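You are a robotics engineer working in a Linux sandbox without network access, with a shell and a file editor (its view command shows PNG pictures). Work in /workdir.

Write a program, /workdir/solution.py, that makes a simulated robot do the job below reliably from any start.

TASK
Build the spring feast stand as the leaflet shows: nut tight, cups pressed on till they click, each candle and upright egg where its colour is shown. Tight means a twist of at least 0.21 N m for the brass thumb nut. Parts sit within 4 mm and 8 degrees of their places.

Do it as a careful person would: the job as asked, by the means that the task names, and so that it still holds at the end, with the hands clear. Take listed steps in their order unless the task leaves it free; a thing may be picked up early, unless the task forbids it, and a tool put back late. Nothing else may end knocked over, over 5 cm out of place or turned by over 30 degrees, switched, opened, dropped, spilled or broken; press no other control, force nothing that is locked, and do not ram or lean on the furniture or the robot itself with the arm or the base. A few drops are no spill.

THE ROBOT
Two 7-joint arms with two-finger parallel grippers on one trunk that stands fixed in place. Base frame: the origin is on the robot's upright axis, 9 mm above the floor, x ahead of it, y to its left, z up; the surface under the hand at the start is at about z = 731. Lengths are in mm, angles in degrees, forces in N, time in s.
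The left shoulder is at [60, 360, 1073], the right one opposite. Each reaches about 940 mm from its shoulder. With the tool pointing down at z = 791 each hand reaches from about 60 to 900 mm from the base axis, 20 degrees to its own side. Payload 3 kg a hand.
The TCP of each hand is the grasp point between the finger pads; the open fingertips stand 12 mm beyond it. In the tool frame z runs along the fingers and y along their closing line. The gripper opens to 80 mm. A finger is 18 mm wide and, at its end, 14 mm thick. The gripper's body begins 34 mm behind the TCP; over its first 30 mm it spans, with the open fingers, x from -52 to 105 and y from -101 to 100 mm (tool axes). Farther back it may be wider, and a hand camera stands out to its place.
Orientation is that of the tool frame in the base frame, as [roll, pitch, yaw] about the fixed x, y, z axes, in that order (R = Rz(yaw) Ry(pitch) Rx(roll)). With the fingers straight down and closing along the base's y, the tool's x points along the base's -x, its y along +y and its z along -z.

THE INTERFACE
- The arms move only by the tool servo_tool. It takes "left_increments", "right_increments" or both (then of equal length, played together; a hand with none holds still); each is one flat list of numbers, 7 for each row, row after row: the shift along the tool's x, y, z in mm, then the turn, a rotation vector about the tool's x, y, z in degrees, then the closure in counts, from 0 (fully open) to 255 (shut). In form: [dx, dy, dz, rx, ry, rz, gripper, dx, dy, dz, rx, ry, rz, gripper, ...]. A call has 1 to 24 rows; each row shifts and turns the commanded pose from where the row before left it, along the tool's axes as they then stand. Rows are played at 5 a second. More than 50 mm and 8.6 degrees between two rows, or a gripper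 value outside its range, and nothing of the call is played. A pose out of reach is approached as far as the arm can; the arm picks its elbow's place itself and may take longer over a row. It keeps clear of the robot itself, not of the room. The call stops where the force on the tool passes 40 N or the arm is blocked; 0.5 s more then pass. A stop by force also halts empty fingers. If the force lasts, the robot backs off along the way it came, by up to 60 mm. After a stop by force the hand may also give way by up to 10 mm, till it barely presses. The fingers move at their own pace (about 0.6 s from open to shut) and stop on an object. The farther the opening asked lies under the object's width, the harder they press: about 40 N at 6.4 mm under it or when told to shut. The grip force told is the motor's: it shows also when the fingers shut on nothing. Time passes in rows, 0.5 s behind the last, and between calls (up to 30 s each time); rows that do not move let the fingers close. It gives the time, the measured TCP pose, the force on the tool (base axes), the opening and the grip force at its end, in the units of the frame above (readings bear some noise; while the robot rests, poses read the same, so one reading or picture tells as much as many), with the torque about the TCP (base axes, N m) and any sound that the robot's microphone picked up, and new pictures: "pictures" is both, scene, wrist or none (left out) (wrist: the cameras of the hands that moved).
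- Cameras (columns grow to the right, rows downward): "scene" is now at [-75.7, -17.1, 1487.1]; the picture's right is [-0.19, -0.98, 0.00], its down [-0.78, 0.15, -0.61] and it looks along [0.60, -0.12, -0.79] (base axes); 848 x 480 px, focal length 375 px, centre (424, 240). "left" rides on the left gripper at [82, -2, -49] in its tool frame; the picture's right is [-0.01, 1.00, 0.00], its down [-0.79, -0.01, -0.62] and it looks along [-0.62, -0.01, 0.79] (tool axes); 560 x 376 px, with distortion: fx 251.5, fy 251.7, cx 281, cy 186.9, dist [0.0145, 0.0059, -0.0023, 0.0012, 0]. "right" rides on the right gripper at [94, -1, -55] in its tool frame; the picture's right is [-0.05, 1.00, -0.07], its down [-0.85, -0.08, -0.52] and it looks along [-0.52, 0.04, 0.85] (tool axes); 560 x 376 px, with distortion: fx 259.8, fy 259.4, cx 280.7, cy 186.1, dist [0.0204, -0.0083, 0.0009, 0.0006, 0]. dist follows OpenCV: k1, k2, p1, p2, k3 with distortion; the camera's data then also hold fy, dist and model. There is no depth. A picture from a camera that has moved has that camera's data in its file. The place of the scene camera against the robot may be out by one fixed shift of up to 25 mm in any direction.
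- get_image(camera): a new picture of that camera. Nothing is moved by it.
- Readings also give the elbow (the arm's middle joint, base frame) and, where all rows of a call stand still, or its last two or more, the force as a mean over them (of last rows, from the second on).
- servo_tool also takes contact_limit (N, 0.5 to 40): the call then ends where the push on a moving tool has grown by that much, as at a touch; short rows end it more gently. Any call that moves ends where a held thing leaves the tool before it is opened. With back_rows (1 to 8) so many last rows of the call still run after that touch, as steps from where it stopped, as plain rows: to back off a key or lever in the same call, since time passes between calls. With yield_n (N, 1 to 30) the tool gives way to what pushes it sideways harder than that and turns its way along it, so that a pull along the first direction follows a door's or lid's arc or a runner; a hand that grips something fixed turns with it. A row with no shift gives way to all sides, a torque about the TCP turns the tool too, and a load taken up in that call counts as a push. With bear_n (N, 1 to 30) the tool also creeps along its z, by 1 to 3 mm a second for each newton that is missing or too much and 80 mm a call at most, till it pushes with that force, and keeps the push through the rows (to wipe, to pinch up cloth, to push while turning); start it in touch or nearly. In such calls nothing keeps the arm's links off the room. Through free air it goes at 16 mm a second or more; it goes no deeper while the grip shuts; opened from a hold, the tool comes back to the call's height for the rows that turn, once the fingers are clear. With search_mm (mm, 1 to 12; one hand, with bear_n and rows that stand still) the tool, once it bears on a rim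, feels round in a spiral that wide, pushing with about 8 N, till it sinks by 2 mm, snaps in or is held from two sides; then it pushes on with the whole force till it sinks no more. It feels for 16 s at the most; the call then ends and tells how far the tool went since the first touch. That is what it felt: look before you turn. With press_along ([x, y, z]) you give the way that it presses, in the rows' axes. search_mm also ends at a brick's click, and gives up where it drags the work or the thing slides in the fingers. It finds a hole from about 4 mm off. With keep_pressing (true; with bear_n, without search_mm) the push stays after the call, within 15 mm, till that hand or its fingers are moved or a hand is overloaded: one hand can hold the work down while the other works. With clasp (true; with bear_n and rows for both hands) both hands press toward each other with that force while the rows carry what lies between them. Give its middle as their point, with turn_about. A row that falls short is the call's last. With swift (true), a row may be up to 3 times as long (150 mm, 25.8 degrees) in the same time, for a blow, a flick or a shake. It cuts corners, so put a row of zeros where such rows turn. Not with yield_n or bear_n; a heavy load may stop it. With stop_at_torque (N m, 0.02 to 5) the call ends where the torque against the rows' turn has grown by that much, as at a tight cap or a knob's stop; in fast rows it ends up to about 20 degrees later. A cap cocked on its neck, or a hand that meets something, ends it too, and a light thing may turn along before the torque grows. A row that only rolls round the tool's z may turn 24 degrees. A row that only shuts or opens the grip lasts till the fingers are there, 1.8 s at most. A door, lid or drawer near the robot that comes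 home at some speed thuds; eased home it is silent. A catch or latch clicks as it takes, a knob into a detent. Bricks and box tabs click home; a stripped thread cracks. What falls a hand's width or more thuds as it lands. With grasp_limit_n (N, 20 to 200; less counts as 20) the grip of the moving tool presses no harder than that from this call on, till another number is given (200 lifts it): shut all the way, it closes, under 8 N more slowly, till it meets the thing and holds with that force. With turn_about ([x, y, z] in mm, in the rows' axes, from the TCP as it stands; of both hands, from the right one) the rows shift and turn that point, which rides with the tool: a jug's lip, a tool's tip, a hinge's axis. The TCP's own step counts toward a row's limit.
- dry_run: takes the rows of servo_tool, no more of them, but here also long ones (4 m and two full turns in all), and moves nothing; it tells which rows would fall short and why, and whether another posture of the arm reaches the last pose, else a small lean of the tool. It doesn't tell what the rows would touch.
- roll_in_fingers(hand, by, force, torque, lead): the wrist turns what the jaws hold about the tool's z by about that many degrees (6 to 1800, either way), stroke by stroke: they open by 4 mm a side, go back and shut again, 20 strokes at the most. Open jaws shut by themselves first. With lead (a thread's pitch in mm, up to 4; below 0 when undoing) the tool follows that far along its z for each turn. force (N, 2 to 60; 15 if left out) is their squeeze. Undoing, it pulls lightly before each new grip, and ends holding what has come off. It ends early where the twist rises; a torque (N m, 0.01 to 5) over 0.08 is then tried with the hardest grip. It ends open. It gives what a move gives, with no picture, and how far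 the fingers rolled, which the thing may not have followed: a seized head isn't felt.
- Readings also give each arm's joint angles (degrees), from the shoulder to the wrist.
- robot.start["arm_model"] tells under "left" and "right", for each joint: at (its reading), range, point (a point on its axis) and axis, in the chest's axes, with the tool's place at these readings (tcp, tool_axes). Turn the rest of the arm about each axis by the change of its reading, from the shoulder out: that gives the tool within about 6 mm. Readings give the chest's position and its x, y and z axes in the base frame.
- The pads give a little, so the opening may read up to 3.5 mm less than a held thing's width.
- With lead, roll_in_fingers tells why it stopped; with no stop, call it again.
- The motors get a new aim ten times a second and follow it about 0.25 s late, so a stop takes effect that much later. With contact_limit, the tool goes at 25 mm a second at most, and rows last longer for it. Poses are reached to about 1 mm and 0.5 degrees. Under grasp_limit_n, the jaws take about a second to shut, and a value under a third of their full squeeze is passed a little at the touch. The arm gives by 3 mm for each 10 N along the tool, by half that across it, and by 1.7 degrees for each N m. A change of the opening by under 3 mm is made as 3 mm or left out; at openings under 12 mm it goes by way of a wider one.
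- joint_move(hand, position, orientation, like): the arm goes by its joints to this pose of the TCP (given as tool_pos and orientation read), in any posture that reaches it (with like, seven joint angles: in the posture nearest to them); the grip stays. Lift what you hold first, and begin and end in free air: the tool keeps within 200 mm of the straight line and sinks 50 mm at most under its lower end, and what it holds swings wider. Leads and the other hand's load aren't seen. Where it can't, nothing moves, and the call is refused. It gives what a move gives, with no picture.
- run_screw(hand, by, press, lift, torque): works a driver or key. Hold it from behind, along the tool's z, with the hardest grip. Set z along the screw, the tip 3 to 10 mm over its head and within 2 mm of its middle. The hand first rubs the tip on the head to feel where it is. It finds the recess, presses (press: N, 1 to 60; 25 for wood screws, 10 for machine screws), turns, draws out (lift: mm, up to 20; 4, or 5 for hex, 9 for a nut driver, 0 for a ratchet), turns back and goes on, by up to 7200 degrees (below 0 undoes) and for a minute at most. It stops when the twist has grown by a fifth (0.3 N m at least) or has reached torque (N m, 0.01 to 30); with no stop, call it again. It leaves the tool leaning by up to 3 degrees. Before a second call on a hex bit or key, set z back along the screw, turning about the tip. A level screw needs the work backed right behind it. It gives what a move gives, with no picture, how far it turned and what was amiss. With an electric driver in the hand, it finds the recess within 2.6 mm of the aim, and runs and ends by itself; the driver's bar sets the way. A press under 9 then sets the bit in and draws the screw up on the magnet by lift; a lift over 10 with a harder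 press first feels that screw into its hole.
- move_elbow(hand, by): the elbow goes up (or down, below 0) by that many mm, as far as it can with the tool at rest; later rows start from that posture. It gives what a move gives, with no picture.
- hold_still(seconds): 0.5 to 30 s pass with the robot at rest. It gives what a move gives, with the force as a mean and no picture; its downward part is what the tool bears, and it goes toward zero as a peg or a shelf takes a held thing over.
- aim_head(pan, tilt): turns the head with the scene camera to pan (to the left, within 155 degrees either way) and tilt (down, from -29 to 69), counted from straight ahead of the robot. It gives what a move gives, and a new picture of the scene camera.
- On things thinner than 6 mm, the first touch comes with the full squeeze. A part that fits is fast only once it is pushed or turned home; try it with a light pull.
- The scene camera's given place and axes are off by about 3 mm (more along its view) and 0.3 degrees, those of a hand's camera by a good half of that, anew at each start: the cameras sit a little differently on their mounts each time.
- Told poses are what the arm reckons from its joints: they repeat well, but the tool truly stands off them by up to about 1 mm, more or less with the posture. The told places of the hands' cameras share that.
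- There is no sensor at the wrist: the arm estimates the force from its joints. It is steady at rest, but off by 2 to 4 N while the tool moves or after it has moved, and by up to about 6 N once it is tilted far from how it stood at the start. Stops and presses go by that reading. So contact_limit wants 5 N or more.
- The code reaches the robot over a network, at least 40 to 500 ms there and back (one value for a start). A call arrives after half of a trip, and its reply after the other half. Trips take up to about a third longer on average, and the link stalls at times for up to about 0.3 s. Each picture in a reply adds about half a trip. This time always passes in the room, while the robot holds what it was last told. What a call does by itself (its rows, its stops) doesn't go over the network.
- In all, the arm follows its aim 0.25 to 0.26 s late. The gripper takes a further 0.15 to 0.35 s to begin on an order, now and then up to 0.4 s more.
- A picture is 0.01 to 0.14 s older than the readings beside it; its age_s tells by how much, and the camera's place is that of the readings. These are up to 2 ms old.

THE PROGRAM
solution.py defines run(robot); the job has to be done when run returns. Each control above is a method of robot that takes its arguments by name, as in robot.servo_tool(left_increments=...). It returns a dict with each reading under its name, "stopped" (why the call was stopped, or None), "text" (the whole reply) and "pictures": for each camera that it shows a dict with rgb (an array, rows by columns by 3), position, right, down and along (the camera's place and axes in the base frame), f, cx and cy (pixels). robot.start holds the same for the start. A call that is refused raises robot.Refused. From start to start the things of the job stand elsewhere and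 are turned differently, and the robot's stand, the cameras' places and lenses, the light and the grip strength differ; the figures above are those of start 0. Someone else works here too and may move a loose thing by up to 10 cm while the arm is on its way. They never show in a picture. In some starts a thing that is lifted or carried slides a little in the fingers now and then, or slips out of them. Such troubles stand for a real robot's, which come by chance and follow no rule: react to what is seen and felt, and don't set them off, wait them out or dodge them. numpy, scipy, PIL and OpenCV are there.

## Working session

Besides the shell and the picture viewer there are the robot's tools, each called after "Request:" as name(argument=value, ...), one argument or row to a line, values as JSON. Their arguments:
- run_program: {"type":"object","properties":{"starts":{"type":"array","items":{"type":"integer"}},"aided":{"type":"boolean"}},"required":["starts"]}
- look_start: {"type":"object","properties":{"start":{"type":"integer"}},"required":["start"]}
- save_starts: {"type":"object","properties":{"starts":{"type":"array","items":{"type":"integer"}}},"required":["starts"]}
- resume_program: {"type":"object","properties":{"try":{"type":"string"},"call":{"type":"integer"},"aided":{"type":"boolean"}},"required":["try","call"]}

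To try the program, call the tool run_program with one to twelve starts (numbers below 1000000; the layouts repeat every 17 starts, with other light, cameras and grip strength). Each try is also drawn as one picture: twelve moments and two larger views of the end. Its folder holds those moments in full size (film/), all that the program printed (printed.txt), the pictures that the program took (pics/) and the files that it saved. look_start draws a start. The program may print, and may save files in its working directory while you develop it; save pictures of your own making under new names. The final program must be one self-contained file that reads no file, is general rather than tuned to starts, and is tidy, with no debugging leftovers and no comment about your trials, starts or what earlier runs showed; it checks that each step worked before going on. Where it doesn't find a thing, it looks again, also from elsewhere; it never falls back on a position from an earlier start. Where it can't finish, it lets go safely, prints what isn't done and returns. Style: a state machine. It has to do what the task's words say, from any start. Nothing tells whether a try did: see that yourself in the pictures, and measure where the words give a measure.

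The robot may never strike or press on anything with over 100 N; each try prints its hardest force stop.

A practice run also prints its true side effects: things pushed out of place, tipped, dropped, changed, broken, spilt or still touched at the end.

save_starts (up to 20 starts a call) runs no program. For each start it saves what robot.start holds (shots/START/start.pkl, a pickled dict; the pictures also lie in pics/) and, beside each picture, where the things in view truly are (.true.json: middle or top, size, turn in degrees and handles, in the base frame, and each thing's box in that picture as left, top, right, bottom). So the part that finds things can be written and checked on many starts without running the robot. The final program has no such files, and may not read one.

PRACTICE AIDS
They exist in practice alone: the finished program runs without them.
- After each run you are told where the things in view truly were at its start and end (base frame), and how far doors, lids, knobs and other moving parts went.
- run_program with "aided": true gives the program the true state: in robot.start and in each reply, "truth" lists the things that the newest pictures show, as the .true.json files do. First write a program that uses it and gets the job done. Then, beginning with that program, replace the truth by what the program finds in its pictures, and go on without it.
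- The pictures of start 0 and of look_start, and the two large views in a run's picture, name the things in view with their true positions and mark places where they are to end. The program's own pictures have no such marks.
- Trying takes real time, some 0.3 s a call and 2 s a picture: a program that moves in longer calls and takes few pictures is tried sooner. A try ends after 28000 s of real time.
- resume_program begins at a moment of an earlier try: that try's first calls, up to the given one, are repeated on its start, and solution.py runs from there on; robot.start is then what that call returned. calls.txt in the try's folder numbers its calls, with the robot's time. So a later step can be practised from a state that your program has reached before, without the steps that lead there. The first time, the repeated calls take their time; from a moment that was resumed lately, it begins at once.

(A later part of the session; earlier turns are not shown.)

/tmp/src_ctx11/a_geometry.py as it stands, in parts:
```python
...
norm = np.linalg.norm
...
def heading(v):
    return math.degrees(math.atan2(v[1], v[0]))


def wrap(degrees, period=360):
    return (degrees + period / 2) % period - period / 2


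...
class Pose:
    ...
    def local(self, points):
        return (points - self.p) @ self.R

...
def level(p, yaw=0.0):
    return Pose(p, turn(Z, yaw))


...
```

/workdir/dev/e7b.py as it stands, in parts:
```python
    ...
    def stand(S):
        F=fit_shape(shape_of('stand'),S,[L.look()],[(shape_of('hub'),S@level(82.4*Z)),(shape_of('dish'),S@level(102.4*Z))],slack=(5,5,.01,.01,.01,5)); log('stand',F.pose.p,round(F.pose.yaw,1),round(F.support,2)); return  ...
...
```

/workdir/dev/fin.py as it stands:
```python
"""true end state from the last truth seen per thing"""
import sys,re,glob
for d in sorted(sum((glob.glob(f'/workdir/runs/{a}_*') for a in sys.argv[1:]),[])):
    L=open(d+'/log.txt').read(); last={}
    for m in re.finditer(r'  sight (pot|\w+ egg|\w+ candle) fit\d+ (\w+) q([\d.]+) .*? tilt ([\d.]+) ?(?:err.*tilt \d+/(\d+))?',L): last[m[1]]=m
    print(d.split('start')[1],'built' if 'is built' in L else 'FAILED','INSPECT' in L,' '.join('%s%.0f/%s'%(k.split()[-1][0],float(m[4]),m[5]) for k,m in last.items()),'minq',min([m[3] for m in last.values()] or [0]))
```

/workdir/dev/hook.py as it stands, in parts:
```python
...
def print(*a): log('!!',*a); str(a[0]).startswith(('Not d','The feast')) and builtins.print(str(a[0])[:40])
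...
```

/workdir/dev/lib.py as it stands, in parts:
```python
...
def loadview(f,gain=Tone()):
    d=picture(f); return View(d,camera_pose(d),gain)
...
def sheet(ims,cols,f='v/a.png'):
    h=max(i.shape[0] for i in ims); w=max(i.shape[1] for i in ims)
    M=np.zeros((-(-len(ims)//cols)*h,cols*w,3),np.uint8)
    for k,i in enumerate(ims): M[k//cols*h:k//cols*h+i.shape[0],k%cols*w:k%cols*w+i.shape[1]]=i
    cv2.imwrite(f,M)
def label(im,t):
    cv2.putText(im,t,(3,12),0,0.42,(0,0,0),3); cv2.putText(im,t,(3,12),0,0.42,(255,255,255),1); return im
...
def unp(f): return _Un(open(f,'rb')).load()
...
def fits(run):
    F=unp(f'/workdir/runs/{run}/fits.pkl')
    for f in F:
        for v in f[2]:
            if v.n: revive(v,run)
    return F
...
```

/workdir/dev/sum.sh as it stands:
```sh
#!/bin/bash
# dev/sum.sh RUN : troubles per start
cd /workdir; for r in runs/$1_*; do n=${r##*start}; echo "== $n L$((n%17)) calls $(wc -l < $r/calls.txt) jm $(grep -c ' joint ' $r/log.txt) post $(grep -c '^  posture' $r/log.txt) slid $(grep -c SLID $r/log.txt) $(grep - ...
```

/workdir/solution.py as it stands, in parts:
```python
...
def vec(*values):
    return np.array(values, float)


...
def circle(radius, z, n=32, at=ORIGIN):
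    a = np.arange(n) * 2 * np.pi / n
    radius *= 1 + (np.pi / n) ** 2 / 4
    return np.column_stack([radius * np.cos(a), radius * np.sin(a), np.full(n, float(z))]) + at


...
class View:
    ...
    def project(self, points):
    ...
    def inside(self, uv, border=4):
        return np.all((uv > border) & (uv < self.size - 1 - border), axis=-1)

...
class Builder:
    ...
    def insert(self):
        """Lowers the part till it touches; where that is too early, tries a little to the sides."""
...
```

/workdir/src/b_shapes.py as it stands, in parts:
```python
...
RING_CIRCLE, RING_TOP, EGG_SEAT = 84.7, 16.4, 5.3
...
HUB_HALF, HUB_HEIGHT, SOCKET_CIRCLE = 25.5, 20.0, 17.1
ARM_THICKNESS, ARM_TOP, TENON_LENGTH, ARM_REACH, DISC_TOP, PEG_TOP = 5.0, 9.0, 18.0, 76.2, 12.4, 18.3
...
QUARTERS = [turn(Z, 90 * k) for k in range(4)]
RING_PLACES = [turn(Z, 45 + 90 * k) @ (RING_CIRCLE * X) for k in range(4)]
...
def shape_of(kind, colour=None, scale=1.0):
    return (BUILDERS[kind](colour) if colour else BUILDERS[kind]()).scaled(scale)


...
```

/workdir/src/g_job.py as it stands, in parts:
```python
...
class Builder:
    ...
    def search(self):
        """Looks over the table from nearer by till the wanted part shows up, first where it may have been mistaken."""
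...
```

```bash
cd /workdir && cp solution.py /tmp/solution_043.py && cp -r src /tmp/src_043; ls runs/043_start126; ls runs/043_start126/pics | tail -4; cat > /tmp/e1.py <<'EOF'
import sys; sys.path.insert(0,'/workdir/dev')
from lib import *
C={119:(446,-135,795),120:(476,23,796),121:(520,-9,795),122:(472,-132,798),123:(577,-88,799),124:(536,107,808),125:(491,-95,808),126:(425,56,812),127:(448,-53,808),128:(531,-141,800)}
ims=[]
for n,c in C.items():
    fs=sorted(glob.glob(f'runs/043_start{n}/pics/*.png'),key=lambda f:int(os.path.basename(f).split('_')[0]))[-24:]
    P=np.vstack([vec(*c)+circle(125,-55,12),vec(*c)+circle(100,145,12)])
    vs=[loadview(f) for f in fs]; k=max(range(len(vs)),key=lambda k:(vs[k].inside(vs[k].project(P)).mean()+0.004*k)); v=vs[k]
    uv=v.project(P); m=(uv.min(0)+uv.max(0))/2; h=np.ptp(uv,axis=0).max()/2; s=150/h
    ims.append(label(cv2.warpAffine(v.raw[...,::-1],np.array([[-s,0,150+s*m[0]],[0,-s,150+s*m[1]]]),(300,300),flags=cv2.INTER_CUBIC),f'{n} {k-24}'))
sheet(ims,5)
EOF
python3 /tmp/e1.py
```

```text
calls.txt
film
film.png
pics
printed.txt
solution.py
972_right.json
972_right.png
975_right.json
975_right.png
```

View /workdir/v/a.png

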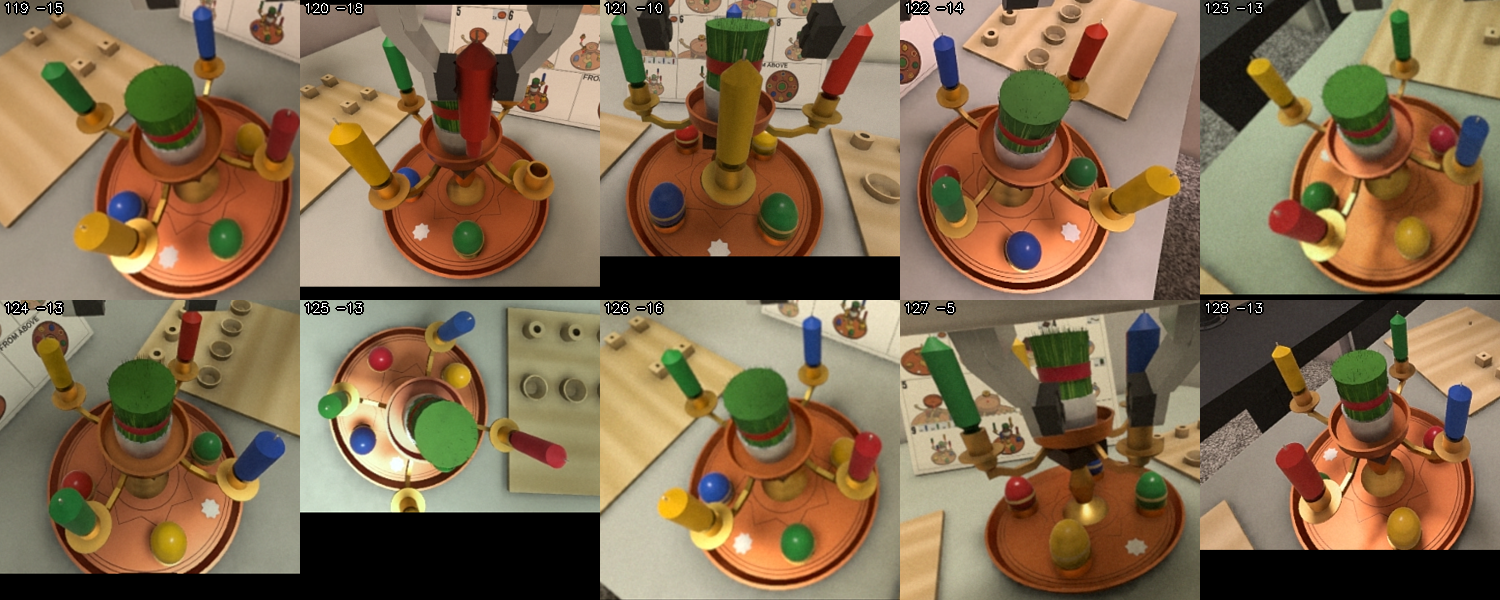

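```bash
cd /workdir && cat > /tmp/e2.py <<'EOF'
import sys; sys.path.insert(0,'/workdir/dev')
from lib import *
# stand(x,y,yaw), candles r b g y, eggs r b g y, hub, dish, pot
T={119:[(446,-135,-78),(466,-230),(541,-115),(426,-41),(351,-155),(492,-64),(375,-89),(400,-206),(517,-181),(446,-135),(446,-135),(445,-135)],
120:[(476,23,-104),(453,-66),(564,0),(500,112),(386,46),(545,64),(434,92),(406,-19),(517,-47),(476,23),(476,22),(475,23)],
121:[(520,-9,-90),(521,-105),(617,-8),(519,86),(424,-11),(580,51),(461,51),(460,-68),(580,-69),(520,-9),(521,-9),(520,-10)],
122:[(472,-132,-107),(445,-223),(563,-160),(501,-41),(382,-104),(546,-94),(433,-59),(398,-171),(511,-206),(473,-132),(471,-132),(473,-132)],
123:[(577,-88,-82),(589,-183),None,None,None,(628,-21),(511,-37),(526,-154),(644,-138),(577,-88),(577,-87),(577,-87)],
124:[(536,107,-91),(534,10),(439,110),(539,205),(635,104),(598,167),(597,46),(475,47),(476,169),(537,107),(537,107),(538,108)],
125:[(491,-95,-101),(473,-184),(579,-113),(510,-6),(402,-77),(557,-51),(447,-29),(425,-140),(535,-162),(491,-95),(490,-95),(491,-95)],
126:[(425,56,-91),(426,-37),(518,58),(424,150),(331,56),(484,113),(368,115),(366,-1),(482,-3),(425,56),(425,57),(424,56)],
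127:[(448,-53,-82),(462,-149),(353,-67),(435,42),(545,-39),(499,15),(516,-104),(397,-121),(380,-2),(448,-53),(448,-52),(449,-54)],
128:[(531,-141,-82),(544,-230),(620,-128),(517,-52),(441,-154),(579,-77),(467,-93),(483,-204),(594,-189),(530,-141),(530,-140),(531,-141)]}
ims=[]; col=[(0,0,220),(220,60,0),(0,170,0),(0,220,240)]
for n,t in T.items():
    S=level(vec(*t[0][:2],0),t[0][2]); L=[None if p is None else S.local(vec(*p,0)) for p in t[1:]]
    s=np.mean([norm(p) for p in L[4:8]])/RING_CIRCLE
    off=lambda p,c:min(norm(p-s*q) for q in c)
    print(n,'candles',*['%.1f'%off(p,[(SOCKET_CIRCLE+ARM_REACH)*R[:,0] for R in QUARTERS]) for p in L[:4] if p is not None],'eggs %.1f'%max(off(p,RING_PLACES) for p in L[4:8]),'middle %.1f'%max(norm(p) for p in L[8:]))
    fs=sorted((f for f in glob.glob(f'runs/043_start{n}/pics/*.png') if '/000_' not in f),key=lambda f:int(os.path.basename(f).split('_')[0]))
    im=cv2.resize(cv2.imread(fs[8])[::-1,::-1][120:350,100:460],(320,204),interpolation=cv2.INTER_AREA); im=np.vstack([im,np.full((80,320,3),255,np.uint8)])
    for k,p in enumerate(L[:8]):
        if p is not None: cv2.circle(im,(int(160+p[0]*.35),int(244-p[1]*.35)),4+3*(k>3),col[k%4],-1)
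    ims.append(label(im,str(n)))
sheet(ims,5)
EOF
python3 /tmp/e2.py; grep -n "star\b" src/b_shapes.py src/e_scene.py
```

```text
119 candles 3.9 3.9 2.9 3.9 eggs 0.1 middle 1.0
120 candles 2.9 2.1 3.5 3.8 eggs 0.9 middle 1.0
121 candles 3.1 4.0 2.2 3.5 eggs 0.8 middle 1.0
122 candles 3.2 3.4 3.9 2.5 eggs 1.2 middle 1.0
123 candles 3.8 eggs 1.0 middle 1.0
124 candles 2.2 2.6 3.4 4.4 eggs 1.5 middle 2.2
125 candles 3.1 2.2 3.6 3.1 eggs 1.1 middle 1.0
126 candles 3.7 4.5 4.5 4.0 eggs 0.0 middle 1.0
127 candles 3.4 2.5 2.3 4.4 eggs 0.2 middle 1.4
128 candles 2.3 2.3 2.8 3.3 eggs 0.6 middle 1.4
src/b_shapes.py:156:    """The stand's x axis points from the white star through the post."""
src/e_scene.py:35:    """The fit of the stand, turned as its white star tells."""
```

View /workdir/v/a.png

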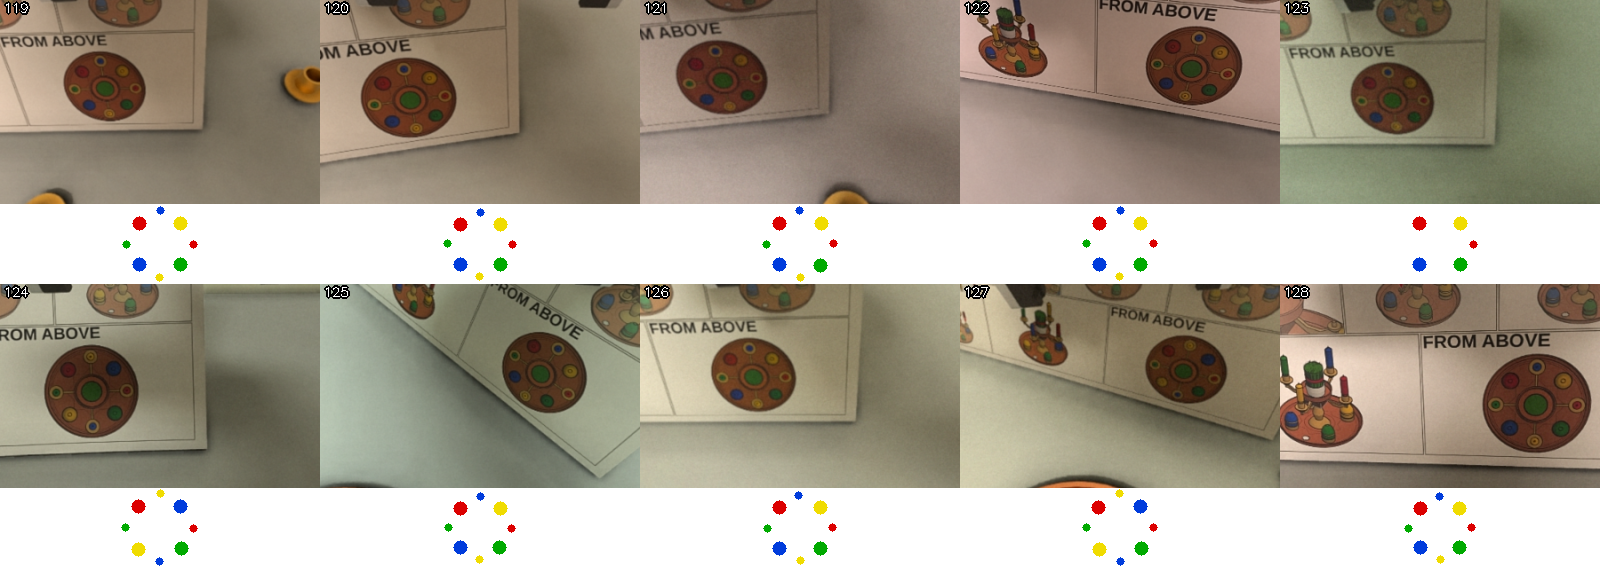

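```bash
cd /workdir && ./mk ""
```

```text
(no output)
```

Request:
run_program(
  starts=[123,126,128],
  aided=true,
)

```text
start 123: the program ran to its end; ended at 1631 s after 846 calls; force stops 0; side effects: none; picture: runs/044_start123/film.png
truly, at the start (base frame, mm): copper feast stand middle [577.0, -88.0, 799.0], turned -82.0 degrees; walnut hub block middle [476.0, 154.0, 753.0], turned -157.0 degrees; copper top dish middle [462.0, 257.0, 757.0], turned 126.0 degrees; ribboned wheat pot middle [443.0, 383.0, 777.0], turned 20.0 degrees; brass candle arm middle [567.0, 275.0, 757.0], turned 46.0 degrees; red feast candle middle [627.0, -389.0, 785.0], turned -14.0 degrees; red wooden egg middle [575.0, -562.0, 760.0], turned -104.0 degrees; brass candle arm middle [540.0, 97.0, 756.0], turned 84.0 degrees; blue feast candle middle [625.0, -512.0, 785.0], turned 159.0 degrees; blue wooden egg middle [476.0, -609.0, 760.0], turned 67.0 degrees; brass candle arm middle [607.0, 408.0, 748.0], turned 50.0 degrees; green feast candle middle [647.0, -305.0, 785.0], turned 141.0 degrees; green wooden egg middle [557.0, -438.0, 771.0], turned -112.0 degrees; brass candle arm middle [605.0, 228.0, 757.0], turned -15.0 degrees; yellow feast candle middle [653.0, -456.0, 785.0], turned 2.0 degrees; yellow wooden egg middle [556.0, -372.0, 770.0], turned -29.0 degrees
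truly, at the end (base frame, mm): copper feast stand middle [577.0, -89.0, 799.0], turned -82.0 degrees; walnut hub block middle [578.0, -89.0, 827.0], turned -82.0 degrees; copper top dish middle [577.0, -88.0, 850.0], turned 88.0 degrees; ribboned wheat pot middle [577.0, -88.0, 893.0], turned -1.0 degrees; brass candle arm middle [570.0, -32.0, 835.0], turned 98.0 degrees; red feast candle middle [591.0, -183.0, 898.0], turned -1.0 degrees; red wooden egg middle [628.0, -22.0, 767.0], turned 178.0 degrees; brass candle arm middle [521.0, -97.0, 835.0], turned -172.0 degrees; blue wooden egg middle [511.0, -38.0, 767.0], turned 99.0 degrees; brass candle arm middle [635.0, -81.0, 835.0], turned 8.0 degrees; green feast candle middle [565.0, 5.0, 899.0], turned 158.0 degrees; green wooden egg middle [527.0, -156.0, 767.0], turned -45.0 degrees; brass candle arm middle [586.0, -146.0, 835.0], turned -82.0 degrees; yellow feast candle middle [484.0, -102.0, 899.0], turned 34.0 degrees; yellow wooden egg middle [644.0, -139.0, 767.0], turned -6.0 degrees; brass candle cup middle [671.0, -76.0, 860.0], turned 10.0 degrees
The feast stand is built.

start 126: the program ran to its end; ended at 1854 s after 776 calls; force stops 0; side effects: none; picture: runs/044_start126/film.png
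truly, at the start (base frame, mm): copper feast stand middle [424.0, 58.0, 812.0], turned -90.0 degrees; walnut hub block middle [332.0, 337.0, 768.0], turned -35.0 degrees; copper top dish middle [338.0, 434.0, 771.0], turned 34.0 degrees; ribboned wheat pot middle [251.0, 102.0, 791.0], turned -144.0 degrees; brass candle arm middle [738.0, 419.0, 763.0], turned -99.0 degrees; red feast candle middle [532.0, -335.0, 799.0], turned 163.0 degrees; red wooden egg middle [623.0, -269.0, 774.0], turned -152.0 degrees; brass candle arm middle [588.0, 272.0, 763.0], turned 68.0 degrees; blue feast candle middle [537.0, -166.0, 799.0], turned 151.0 degrees; blue wooden egg middle [357.0, -346.0, 783.0], turned 128.0 degrees; brass candle arm middle [285.0, 253.0, 771.0], turned -159.0 degrees; green feast candle middle [534.0, -219.0, 799.0], turned -42.0 degrees; green wooden egg middle [462.0, -277.0, 785.0], turned -13.0 degrees; brass candle arm middle [355.0, 574.0, 763.0], turned -164.0 degrees; yellow feast candle middle [545.0, -292.0, 799.0], turned 132.0 degrees; yellow wooden egg middle [460.0, -212.0, 785.0], turned 137.0 degrees
truly, at the end (base frame, mm): copper feast stand middle [425.0, 58.0, 812.0], turned -90.0 degrees; walnut hub block middle [425.0, 58.0, 840.0], turned 0.0 degrees; copper top dish middle [426.0, 58.0, 863.0], turned -72.0 degrees; ribboned wheat pot middle [425.0, 58.0, 905.0], turned -150.0 degrees; brass candle arm middle [369.0, 58.0, 848.0], turned 180.0 degrees; red wooden egg middle [483.0, 116.0, 781.0], turned 56.0 degrees; brass candle arm middle [481.0, 58.0, 848.0], turned 0.0 degrees; blue wooden egg middle [367.0, 116.0, 781.0], turned 111.0 degrees; green feast candle middle [425.0, 151.0, 909.0], turned 13.0 degrees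; green wooden egg middle [367.0, 0.0, 781.0], turned 45.0 degrees; brass candle arm middle [425.0, 114.0, 848.0], turned 90.0 degrees; yellow feast candle middle [331.0, 58.0, 909.0], turned -138.0 degrees; yellow wooden egg middle [483.0, 0.0, 781.0], turned 136.0 degrees; brass candle cup middle [425.0, 150.0, 873.0], turned 9.0 degrees; brass candle cup middle [516.0, 57.0, 874.0], turned 150.0 degrees; brass candle cup middle [333.0, 58.0, 873.0], turned 33.0 degrees
The feast stand is built.

start 128: the program ran to its end; ended at 1507 s after 811 calls; force stops 0; side effects: none; picture: runs/044_start128/film.png
truly, at the start (base frame, mm): copper feast stand middle [540.0, -142.0, 800.0], turned -82.0 degrees; walnut hub block middle [441.0, 178.0, 757.0], turned 76.0 degrees; copper top dish middle [489.0, 277.0, 760.0], turned -125.0 degrees; ribboned wheat pot middle [503.0, 63.0, 788.0], turned 0.0 degrees; brass candle arm middle [713.0, -23.0, 752.0], turned -66.0 degrees; red feast candle middle [595.0, -382.0, 787.0], turned 43.0 degrees; red wooden egg middle [398.0, -570.0, 763.0], turned -136.0 degrees; brass candle arm middle [674.0, 57.0, 745.0], turned -171.0 degrees; blue feast candle middle [602.0, -346.0, 787.0], turned 162.0 degrees; blue wooden egg middle [679.0, -366.0, 763.0], turned -85.0 degrees; brass candle arm middle [815.0, 235.0, 752.0], turned 135.0 degrees; green feast candle middle [557.0, -476.0, 787.0], turned 65.0 degrees; green wooden egg middle [504.0, -392.0, 773.0], turned -124.0 degrees; brass candle arm middle [365.0, 27.0, 752.0], turned -89.0 degrees; yellow feast candle middle [542.0, -540.0, 787.0], turned 32.0 degrees; yellow wooden egg middle [493.0, -454.0, 773.0], turned 121.0 degrees
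truly, at the end (base frame, mm): copper feast stand middle [541.0, -142.0, 800.0], turned -82.0 degrees; walnut hub block middle [541.0, -142.0, 827.0], turned 98.0 degrees; copper top dish middle [541.0, -141.0, 849.0], turned -150.0 degrees; ribboned wheat pot middle [541.0, -142.0, 890.0], turned -2.0 degrees; brass candle arm middle [595.0, -135.0, 834.0], turned 8.0 degrees; red feast candle middle [553.0, -232.0, 894.0], turned 55.0 degrees; red wooden egg middle [589.0, -79.0, 770.0], turned -98.0 degrees; brass candle arm middle [533.0, -88.0, 834.0], turned 98.0 degrees; blue feast candle middle [631.0, -130.0, 894.0], turned 116.0 degrees; blue wooden egg middle [477.0, -94.0, 770.0], turned 37.0 degrees; brass candle arm middle [487.0, -150.0, 834.0], turned -172.0 degrees; green feast candle middle [528.0, -53.0, 894.0], turned 99.0 degrees; green wooden egg middle [493.0, -205.0, 770.0], turned -179.0 degrees; brass candle arm middle [548.0, -196.0, 834.0], turned -82.0 degrees; yellow feast candle middle [451.0, -155.0, 894.0], turned 56.0 degrees; yellow wooden egg middle [604.0, -190.0, 770.0], turned -161.0 degrees
The feast stand is built.
```

```bash
cd /workdir && cp /tmp/solution_043.py solution.py && dev/sum.sh 044; python3 dev/fin.py 044; cat > /tmp/p1.py <<'EOF'
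import re,glob,collections
H=collections.defaultdict(list)
for d in sorted(glob.glob('/workdir/runs/04[014]_*')+glob.glob('/workdir/runs/03[58]_*')):
    L=open(d+'/log.txt').read(); row=[]
    for m in re.finditer(r'^INSERT (?:\w+ )?(\w+) #\d+.*\n((?:  .*\n)*)',L,re.M):
        k=m[2].count('contac=6.5'); H[m[1]].append(k)
        if m[1] in('arm','hub'): row.append(m[1][0]+str(k)+re.findall(r'#\d+ (\w) ',m[2])[0])
    if '044' in d or '041' in d: print(d[-12:],*row)
for k,v in H.items(): print(k,sorted(collections.Counter(v).items()))
EOF
python3 /tmp/p1.py
```

```text
== 123 L4 calls 845 jm 0 post 0 slid 3    twist top 864.70 over seat -0.77  
1 pick (nut): the nut slipped out of the fingers
1 The blue candle sits askew, and is set anew.
1 insert (yellow candle): the part does not go into its seat
== 126 L7 calls 776 jm 3 post 0 slid 1  2 SET_ASIDE    twist top 876.50 over seat -0.63  
1 pick (nut): the part is not where it was
3 locate (nut): the part is not where it was
== 128 L9 calls 810 jm 3 post 0 slid 1  1 HAND_OVER 1 SET_ASIDE    twist top 862.20 over seat -0.08  
1 The blue egg sits askew, and is set anew.
1 plan (blue egg): there is no room to take the part
1 The blue egg sits askew, and is set anew.
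1 plan (blue egg): there is no room to take the part
1 The blue egg sits askew, and is set anew.
2 pick (arm): the hand met something on its way to the part
123 built True e1/1 e1/1 e3/1 e5/3 p0/0 c2/2 c2/1 c2/1 c2/2 minq 0.67
126 built True e1/0 e1/0 e1/0 e1/0 p0/0 c1/1 c2/2 c2/2 c1/1 minq 0.74
128 built True e1/0 e1/0 e1/0 e1/0 p0/0 c3/2 c2/2 c2/2 c2/2 minq 0.78
041_start102 h1l a1l a1l a1l a1l
041_start103 h1l a1l a3l a1l a1r
041_start104 h1l a2l a1l a1l a1l
041_start106 h2l a3l a11l a1l a1l
041_start110 h1l a1l a1l a1l a1l
041_start111 h3l a1l a1l a1l a1r
041_start113 h1l a1l a1l a1l a1l
041_start115 h1l a1l a1l a1l a1l
041_start116 h1l a1l a1l a1l a1l
041_start117 h1l a1l a1l a1l a1l
044_start123 h1l a1l a1l a1l a1l
044_start126 h1l a7l a1l a1l a1r
044_start128 h3l a1l a1l a1l a1r
egg [(1, 170)]
hub [(1, 35), (2, 3), (3, 3)]
arm [(1, 144), (2, 7), (3, 4), (5, 1), (7, 2), (9, 1), (10, 1), (11, 2), (14, 1), (16, 1), (19, 2)]
dish [(1, 32), (2, 1), (3, 2), (5, 4), (6, 1), (7, 1)]
nut [(1, 35), (2, 1), (3, 2), (4, 1), (5, 2)]
cup [(1, 163)]
pot [(1, 41)]
candle [(1, 167), (2, 3), (19, 1)]
```

```bash
cd /workdir && cat > /tmp/p2.py <<'EOF'
import sys; sys.path.insert(0,'/workdir/dev')
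from lib import *
ims=[]
for n in (123,128,126):
    d=f'runs/043_start{n}'; C=[l.split() for l in open(d+'/calls.txt')]
    g=[int(c[0]) for c in C if c[-1]=='get_image']
    fs=sorted((f for f in glob.glob(d+'/pics/*.png') if '/000_' not in f),key=lambda f:int(os.path.basename(f).split('_')[0]))
    assert len(g)==len(fs)
    for k in range(len(g)-1):
        if 50<g[k+1]-g[k]<75:
            print(n,k,g[k],g[k+1],fs[k][-14:])
            im=cv2.imread(fs[k])[::-1,::-1][:260,150:410]; ims.append(label(cv2.resize(im,(360,360),interpolation=cv2.INTER_CUBIC),f'{n} call {g[k]}'))
sheet(ims,4)
EOF
python3 /tmp/p2.py
```

```text
123 70 198 260 s/231_left.png
123 73 263 323 s/299_left.png
128 62 183 244 s/217_left.png
128 65 247 307 s/284_left.png
128 115 461 523 /509_right.png
128 118 526 587 /576_right.png
126 54 155 217 s/187_left.png
```

View /workdir/v/a.png

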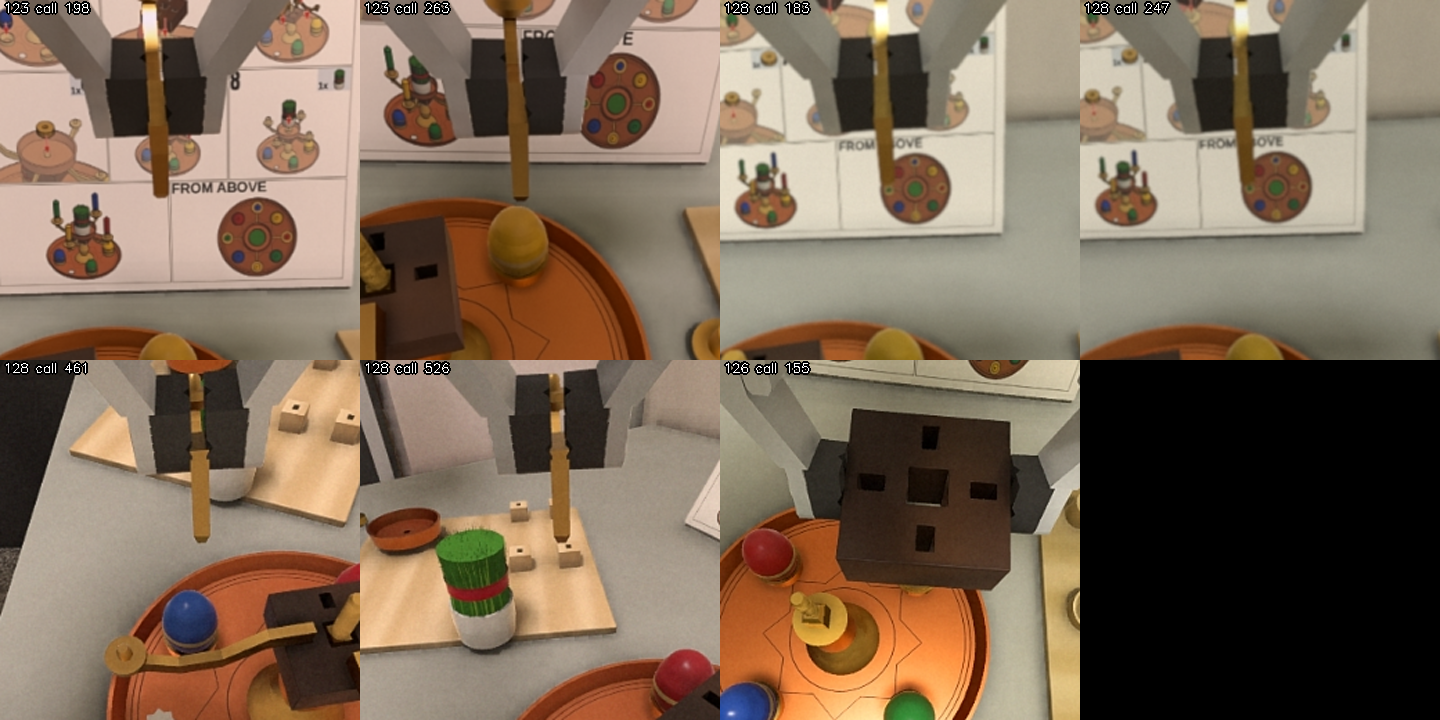

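```bash
cd /workdir && sed -n 130,146p src/b_shapes.py; sed -n 192,220p src/b_shapes.py; cat > /tmp/g1.py <<'EOF'
import sys; sys.path.insert(0,'/workdir/dev')
from lib import *
import re,collections
R=collections.defaultdict(list); SZ=collections.defaultdict(list)
for d in sorted(glob.glob('runs/03[258]_*')+glob.glob('runs/044_*')):
    L=open(d+'/log.txt').read()
    if 'is built' not in L: continue
    s=float(re.search(r'scale ([\d.]+)',L)[1]); F=[f for f in unp(d+'/fits.pkl') if f[5].get('truth')]
    if not F: continue
    seen={}
    for f in F[-9:]:
        for x in f[5]['truth']: seen[(x['name'],tuple(np.round(np.array(x['centre'])/25)))]=x
    T=list(seen.values()); st=[x for x in T if 'stand' in x['name']]; hub=[x for x in T if 'hub' in x['name']]
    if not(st and hub): continue
    S=level(vec(*hub[0]['centre']),st[0]['yaw']); S.p[:2]=st[0]['centre'][:2]
    for x in T:
        k=x['name'].split()[-1]
        if k in('arm','cup','candle','egg'):
            p=S.local(vec(*x['centre'])); a=wrap(heading(p)-45*(k=='egg'),90); r=norm(p[:2])
            R[k].append((r/s,np.radians(a)*r,p[2]/s-HUB_HEIGHT/2,x['tilt']))
        if 'size' in x: SZ[k].append(np.array(x['size'])/s)
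print(T[0])
for k,v in R.items(): v=np.array(v); print(k,len(v),'r,lat,z,tilt mean',v.mean(0),'sd',v.std(0),collections.Counter(v[:,3].tolist()).most_common(5))
for k,v in SZ.items(): print(k,np.mean(v,0))
for k in('arm','cup','candle'):
    V=shape_of(k,'red' if k=='candle' else None).vertices; print(k,V.min(0),V.max(0))
EOF
python3 /tmp/g1.py; for r in runs/041_start10[2-6] runs/044_start126; do grep "sight .* candle" $r/log.txt | cut -c9-100 | sort -s -k1,1 ; echo; done | head -50
```

```text
# Nominal sizes; the whole set shares one scale, which is measured on the stand.
TRAY_RADIUS, TRAY_RIM, TRAY_FLOOR = 124.1, 14.4, 4.0
RING_CIRCLE, RING_TOP, EGG_SEAT = 84.7, 16.4, 5.3
STAR_CIRCLE = 90.0
FLANGE_TOP, ROD_TOP, ROD_RADIUS = 82.4, 129.6, 3.8
HUB_HALF, HUB_HEIGHT, SOCKET_CIRCLE = 25.5, 20.0, 17.1
ARM_THICKNESS, ARM_TOP, TENON_LENGTH, ARM_REACH, DISC_TOP, PEG_TOP = 5.0, 9.0, 18.0, 76.2, 12.4, 18.3
DISH_HEIGHT, DISH_FLOOR, DISH_RADIUS = 27.7, 14.8, 46.2
NUT_HEIGHT, NUT_BOSS, NUT_RADIUS = 13.4, 3.6, 14.0
CUP_HEIGHT, CUP_FLOOR, CUP_RADIUS = 29.9, 10.0, 9.8
POT_HEIGHT, POT_RADIUS = 86.8, 26.2
CANDLE_HEIGHT, CANDLE_RADIUS = 84.0, 9.8
EGG_HEIGHT, EGG_RADIUS, EGG_WAIST, EGG_PIVOT = 51.7, 19.2, 23.0, 19.0
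QUARTERS = [turn(Z, 90 * k) for k in range(4)]
RING_PLACES = [turn(Z, 45 + 90 * k) @ (RING_CIRCLE * X) for k in range(4)]
COLOURS = ("red", "green", "blue", "yellow")
    return Shape(bar + [prism(tenon, ARM_THICKNESS, "brass")] + head)


def dish_shape():
    boss = lathe([(11, 0), (11, 12)], "copper", 16)
    bulk = [boss, lathe([(43, 11), (43, DISH_FLOOR - 0.5)], "copper")]
    bulk += wall([(40.5, DISH_FLOOR), (43, 11), (DISH_RADIUS, DISH_HEIGHT), (43.2, DISH_HEIGHT)], "copper", 20)
    marks = [patch(circle(4.1, DISH_FLOOR, 16), "dark"), patch(circle(43.2, DISH_HEIGHT, 48), "dark")]
    return Shape([boss, lathe([(43, 11), (DISH_RADIUS, DISH_HEIGHT)], "copper", 48)], marks, bulk)


def nut_shape():
    marks = [patch(circle(4.25, NUT_HEIGHT, 16), "dark"), patch(circle(4.25, 0, 16), "dark", -Z)]
    return Shape([lathe([(NUT_RADIUS, NUT_BOSS), (NUT_RADIUS, NUT_HEIGHT)], "brass"),
                  lathe([(8, 0), (8, NUT_BOSS)], "brass", 16)], marks)


def cup_shape():
    return Shape([lathe([(CUP_RADIUS, 0), (CUP_RADIUS, CUP_HEIGHT)], "brass"),
                  lathe([(CUP_RADIUS, 7.5), (18.55, 10), (18.55, 11.4)], "brass")],
                 [patch(circle(7.5, CUP_HEIGHT), "dark")])


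def pot_shape():
    ribbon = (POT_RADIUS, 51.9), (POT_RADIUS, 63.3)
    return Shape([lathe([(25.5, 0), (27.8, 18), (27.5, 36.5)], "white"), lathe([(25.8, 36.5), ribbon[0]], "green"),
                  lathe(ribbon, "red"), lathe([ribbon[1], (26.6, POT_HEIGHT)], "green")], band(*ribbon, "red"))


{'name': 'copper feast stand', 'centre': [541.0, -142.0, 800.0], 'size': [238.0, 238.0, 122.0], 'yaw': -82.0, 'tilt': 0, 'foot_top_z': [739.0, 861.0]}
arm 108 r,lat,z,tilt mean [58.25 -0.09 -1.86  1.85] sd [0.52 0.81 0.45 0.38] [(2.0, 90), (1.0, 17), (3.0, 1)]
candle 108 r,lat,z,tilt mean [96.53 -0.11 61.96  1.89] sd [0.76 1.26 0.59 0.55] [(2.0, 89), (1.0, 17), (3.0, 1), (6.0, 1)]
egg 107 r,lat,z,tilt mean [ 84.86  -0.03 -71.     1.32] sd [0.53 0.79 0.34 5.62] [(0.0, 66), (1.0, 26), (3.0, 7), (2.0, 4), (4.0, 2)]
cup 13 r,lat,z,tilt mean [95.18  0.06 24.21  1.77] sd [0.56 1.15 0.47 0.42] [(2.0, 10), (1.0, 3)]
stand [253.59 253.59 129.76]
block [51.34 51.34 19.75]
dish [96.13 96.13 27.69]
pot [55.12 55.12 86.78]
arm [89.32 17.89 36.55]
candle [19.75 19.75 84.03]
egg [39.46 39.46 51.34]
cup [37.6 37.6 29.7]
board [276.59 295.56  29.96]
arm [ -4.05  -8.74 -18.  ] [84.94  8.74 18.3 ]
cup [-18.59 -18.59   0.  ] [18.59 18.59 29.9 ]
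candle [-9.84 -9.84  0.  ] [ 9.84  9.84 84.  ]
blue candle fit94 True q0.84 off (0.9 -0.4 0.1) ideal (1.5 0.3 -2.6) tilt 1.6 
blue candle fit112 True q0.92 off (0.6 -1.0 1.3) ideal (1.1 -0.3 -1.4) tilt 1.5 
green candle fit99 True q0.91 off (-0.1 0.0 0.0) ideal (1.4 0.5 -2.8) tilt 3.0 
green candle fit113 True q0.91 off (1.1 0.4 1.4) ideal (1.0 -0.7 -1.5) tilt 1.6 
red candle fit109 True q0.78 off (-0.1 0.1 0.0) ideal (0.7 -0.2 -3.3) tilt 0.6 
red candle fit115 True q0.81 off (-0.0 0.2 1.4) ideal (0.7 -0.2 -1.8) tilt 1.5 
yellow candle fit104 True q0.53 off (-0.0 -0.1 0.0) ideal (1.8 -0.6 -3.3) tilt 2.8 
yellow candle fit114 True q0.66 off (0.3 -0.0 0.7) ideal (1.7 -0.2 -2.6) tilt 2.5 

blue candle fit88 True q0.94 off (0.8 -0.4 -0.5) ideal (2.5 1.0 -4.3) tilt 2.6 
blue candle fit106 True q0.86 off (0.9 1.2 0.6) ideal (1.4 2.2 -3.2) tilt 2.4 
green candle fit93 True q0.90 off (-0.1 -0.0 0.0) ideal (1.1 -0.4 -3.8) tilt 3.0 
green candle fit107 True q0.94 off (-1.6 -0.5 0.6) ideal (1.8 1.0 -3.2) tilt 2.5 
red candle fit103 True q0.93 off (0.1 0.1 -0.0) ideal (1.8 1.9 -2.8) tilt 2.9 
red candle fit109 True q0.90 off (-0.1 -0.1 -0.6) ideal (1.6 1.7 -3.4) tilt 2.4 
yellow candle fit98 True q0.88 off (0.0 -0.0 -0.0) ideal (1.0 1.5 -3.5) tilt 2.4 
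yellow candle fit108 True q0.89 off (-0.1 0.6 0.3) ideal (1.5 1.1 -3.2) tilt 2.3 

blue candle fit84 False q0.74 off (0.9 0.7 -0.7) ideal (2.9 -0.9 -3.7) tilt 7.1 
blue candle fit86 False q0.85 off (-0.2 -1.0 0.7) ideal (1.5 -2.2 -2.3) tilt 6.8 
blue candle fit91 True q0.71 off (-0.0 0.0 -0.0) ideal (1.8 -1.5 -3.1) tilt 3.2 
blue candle fit119 True q0.93 off (-0.3 0.7 -0.4) ideal (1.8 -0.7 -3.5) tilt 2.4 
green candle fit106 True q0.90 off (-0.0 0.1 0.0) ideal (1.5 -0.7 -3.0) tilt 3.1 
green candle fit120 True q0.95 off (0.1 0.2 -0.4) ideal (1.6 -0.7 -3.4) tilt 2.4 
red candle fit116 True q0.89 off (0.1 0.0 0.0) ideal (1.8 -0.3 -2.8) tilt 2.6 
red candle fit122 True q0.93 off (0.3 0.5 -0.4) ideal (1.4 0.1 -3.1) tilt 2.3 
yellow candle fit111 True q0.63 off (-0.1 0.1 0.0) ideal (0.6 -1.2 -2.9) tilt 2.5 
yellow candle fit121 True q0.70 off (-0.2 0.2 -0.2) ideal (0.7 -1.4 -3.2) tilt 2.2 

blue candle fit85 False q0.86 off (-0.0 -0.1 0.0) ideal (1.7 -0.1 -3.4) tilt 6.5 
blue candle fit87 False q0.94 off (-0.2 0.0 0.7) ideal (1.5 -0.1 -2.7) tilt 6.4 
blue candle fit92 True q0.84 off (1.5 -1.0 -1.5) ideal (3.3 -0.6 -5.0) tilt 3.0 
blue candle fit120 True q0.95 off (0.8 -0.5 0.3) ideal (2.6 -0.5 -3.2) tilt 2.2 
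green candle fit107 True q0.90 off (-0.0 -0.1 -0.0) ideal (1.3 -0.1 -3.5) tilt 2.4 
green candle fit121 True q0.92 off (-0.3 -0.4 0.4) ideal (0.9 -0.1 -3.1) tilt 2.4 
red candle fit117 True q0.91 off (0.1 -0.1 0.0) ideal (1.7 0.4 -3.2) tilt 3.0 
red candle fit123 True q0.93 off (0.3 -0.3 -0.0) ideal (1.9 0.6 -3.2) tilt 2.5 
yellow candle fit112 True q0.77 off (0.0 0.1 0.0) ideal (0.8 0.3 -3.2) tilt 2.4 
yellow candle fit122 True q0.84 off (0.2 -0.2 -0.2) ideal (0.6 0.5 -3.4) tilt 2.3 

blue candle fit86 True q0.93 off (0.0 -0.1 -0.0) ideal (1.4 0.1 -2.7) tilt 2.1 err(1.0 -0.2 
blue candle fit104 True q0.93 off (-0.1 -0.0 0.6) ideal (1.4 0.1 -2.1) tilt 1.4 err(0.4 0.3 
green candle fit91 True q0.91 off (0.1 0.0 0.0) ideal (1.5 0.0 -3.8) tilt 2.8 err(0.8 0.3 -0
green candle fit105 True q0.96 off (0.0 -0.3 0.6) ideal (1.6 -0.3 -3.2) tilt 2.3 err(0.1 0.3
red candle fit101 True q0.84 off (0.2 0.2 0.3) ideal (0.9 -0.3 -2.2) tilt 1.0 err(0.4 0.2 -0
red candle fit107 True q0.92 off (-0.0 0.7 0.4) ideal (0.5 -0.6 -2.1) tilt 1.3 err(0.4 0.2 0
yellow candle fit96 True q0.90 off (0.2 0.1 0.0) ideal (2.3 -1.0 -3.5) tilt 1.9 err(-0.1 0.6
yellow candle fit106 True q0.90 off (0.6 -0.1 0.5) ideal (1.9 -0.9 -3.1) tilt 2.0 err(0.3 0.
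```

```bash
cd /workdir && cat > /tmp/g2.py <<'EOF'
import sys; sys.path.insert(0,'/workdir/dev')
from lib import *
import re,collections
A=collections.defaultdict(list)
for d in sorted(glob.glob('runs/03[258]_*')+glob.glob('runs/044_*')):
    L=open(d+'/log.txt').read()
    if 'is built' not in L: continue
    F=[f for f in unp(d+'/fits.pkl') if f[5].get('truth')]; row=[]; last=None
    for f in F:
        T=f[5]['truth']; st=[x for x in T if 'stand' in x['name']]; hub=[x for x in T if 'hub' in x['name']]; k=f[5]['kind']
        if st and hub and k!='egg':
            row.append((' '+k[:2]+':' if k!=last else '')+'%+d'%wrap(hub[0]['yaw']-st[0]['yaw'],90)); last=k
            A[k]+=[x['tilt'] for x in T if x['name'].endswith('arm') and x['centre'][2]>hub[0]['centre'][2]]
    print(d[5:].replace('_start','s'),''.join(row).replace('+0','.'))
for k,v in A.items(): print(k,np.mean(v) if v else '')
EOF
python3 /tmp/g2.py
```

```text
032s47  hu:+1 ar:...+1 di:+1 nu:+1 cu:+1+1+1+1 po:+1 ca:+1+1 po:+1 ca:+1+1+1+1
032s49  hu:. ar:.-1.. di:. nu:+1 cu:+1+1+1+1 ca:+1+1
032s50  hu:. ar:.+1+1. di:. nu:. cu:.... po:. ca:.... po:. ca:....
032s51  hu:+1 ar:.... di:. nu:. cu:... po:. ca:.. po:. ca:....
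032s59  hu:. ar:.... di:. nu:. cu:.... po:. ca:.... po:. ca:....
032s62  hu:. ar:.... di:. cu:-1-1-1 ca:-1-1
032s65  hu:-1 ar:..-1-1 di:-1 nu:. cu:.... po:. ca:.... po:. ca:....
035s54  hu:. ar:...+1 di:+1 nu:. cu:...+1 po:+1 ca:+1+1+1+1+1+1+1+1+1+1+1+1+1+1+1+1 po:+1 ca:+1+1+1+1+1
035s55  hu:. ar:..+1. di:. nu:+1 cu:...+1 po:+1 ca:+1+1+1+1 po:+1 ca:+1+1+1+1+1
035s57  hu:. ar:...-1 di:-1 nu:-1 cu:-1-1-1-1 po:-1 ca:-1-1 po:-1 ca:-1-1-1-1
035s58  hu:-1 ar:..+3.. di:. nu:-1 cu:-1-1.. po:. ca:.... po:. ca:....
035s61  hu:+1 ar:..-1-1 di:-1 nu:-1 cu:-1-1-1-1 po:-1 ca:-1-1 po:-1 ca:-1-1-1-1
035s63  hu:. ar:...-1 di:-1 nu:-1 cu:-1-1-1-1 po:-1 ca:-1-1-1-1 po:-1 ca:-1-1-1-1
035s69  hu:. ar:...+1+1 di:+1 nu:. cu:.... po:. ca:.... po:. ca:....
035s70  hu:. ar:..-1-1 di:-1 nu:-1 cu:-1-1-1-1 po:-1 ca:-1-1-1-1 po:-1 ca:-1-1-1-1
035s77  hu:. ar:..-2. di:. nu:. cu:.... po:. ca:...... po:. ca:....
035s90  hu:-1 ar:.-1.-1 di:-1 nu:-1 cu:-1-1-1-1 po:-1 ca:-1-1-1-1 po:-1 ca:-1-1-1-1
038s100  hu:. ar:..-1-1 di:-1 nu:-1 cu:-1-1 ca:-1-1
038s85  hu:. ar:.+1+1+1. di:. nu:. cu:... po:. ca:... po:. ca:....
038s86  hu:. ar:...+1 di:+1 nu:. cu:.... po:. ca:.... po:. ca:....
038s87  hu:. ar:..-1. di:. nu:-1 cu:..-1. po:. ca:.... po:. ca:....
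038s89  hu:. ar:.+1.. di:. nu:. cu:.... po:. ca:.... po:. ca:....
038s93  hu:. ar:...+1 di:+1 nu:+1 cu:+1+1+1+1 po:+1 ca:+1+1+1 po:+1 ca:+1+1+1+1
038s96  hu:. ar:.+1+1. di:. nu:. cu:.... ca:.. po:. ca:....
038s98  hu:. ar:...+1+2 di:+2 nu:+1 cu:+1+1+1+1 po:+1 ca:+1+1+1+1 po:+1 ca:+1+1+1+1
038s99  hu:+1 ar:....+1 di:+1 nu:. cu:.... ca:.. po:. ca:....
044s123  hu:. ar:.... di:. nu:. cu:.... po:.. ca:... po:. ca:....
044s126  hu:. ar:.... di:. nu:. cu:.... po:. ca:. po:. ca:....
044s128  hu:. ar:.+1.. di:. nu:. cu:.... po:. ca:... po:. ca:....
hub 
arm 2.3741721854304636
dish 1.1491228070175439
nut 1.0925925925925926
cup 1.6774193548387097
pot 1.878787878787879
candle 1.8757612667478685
```

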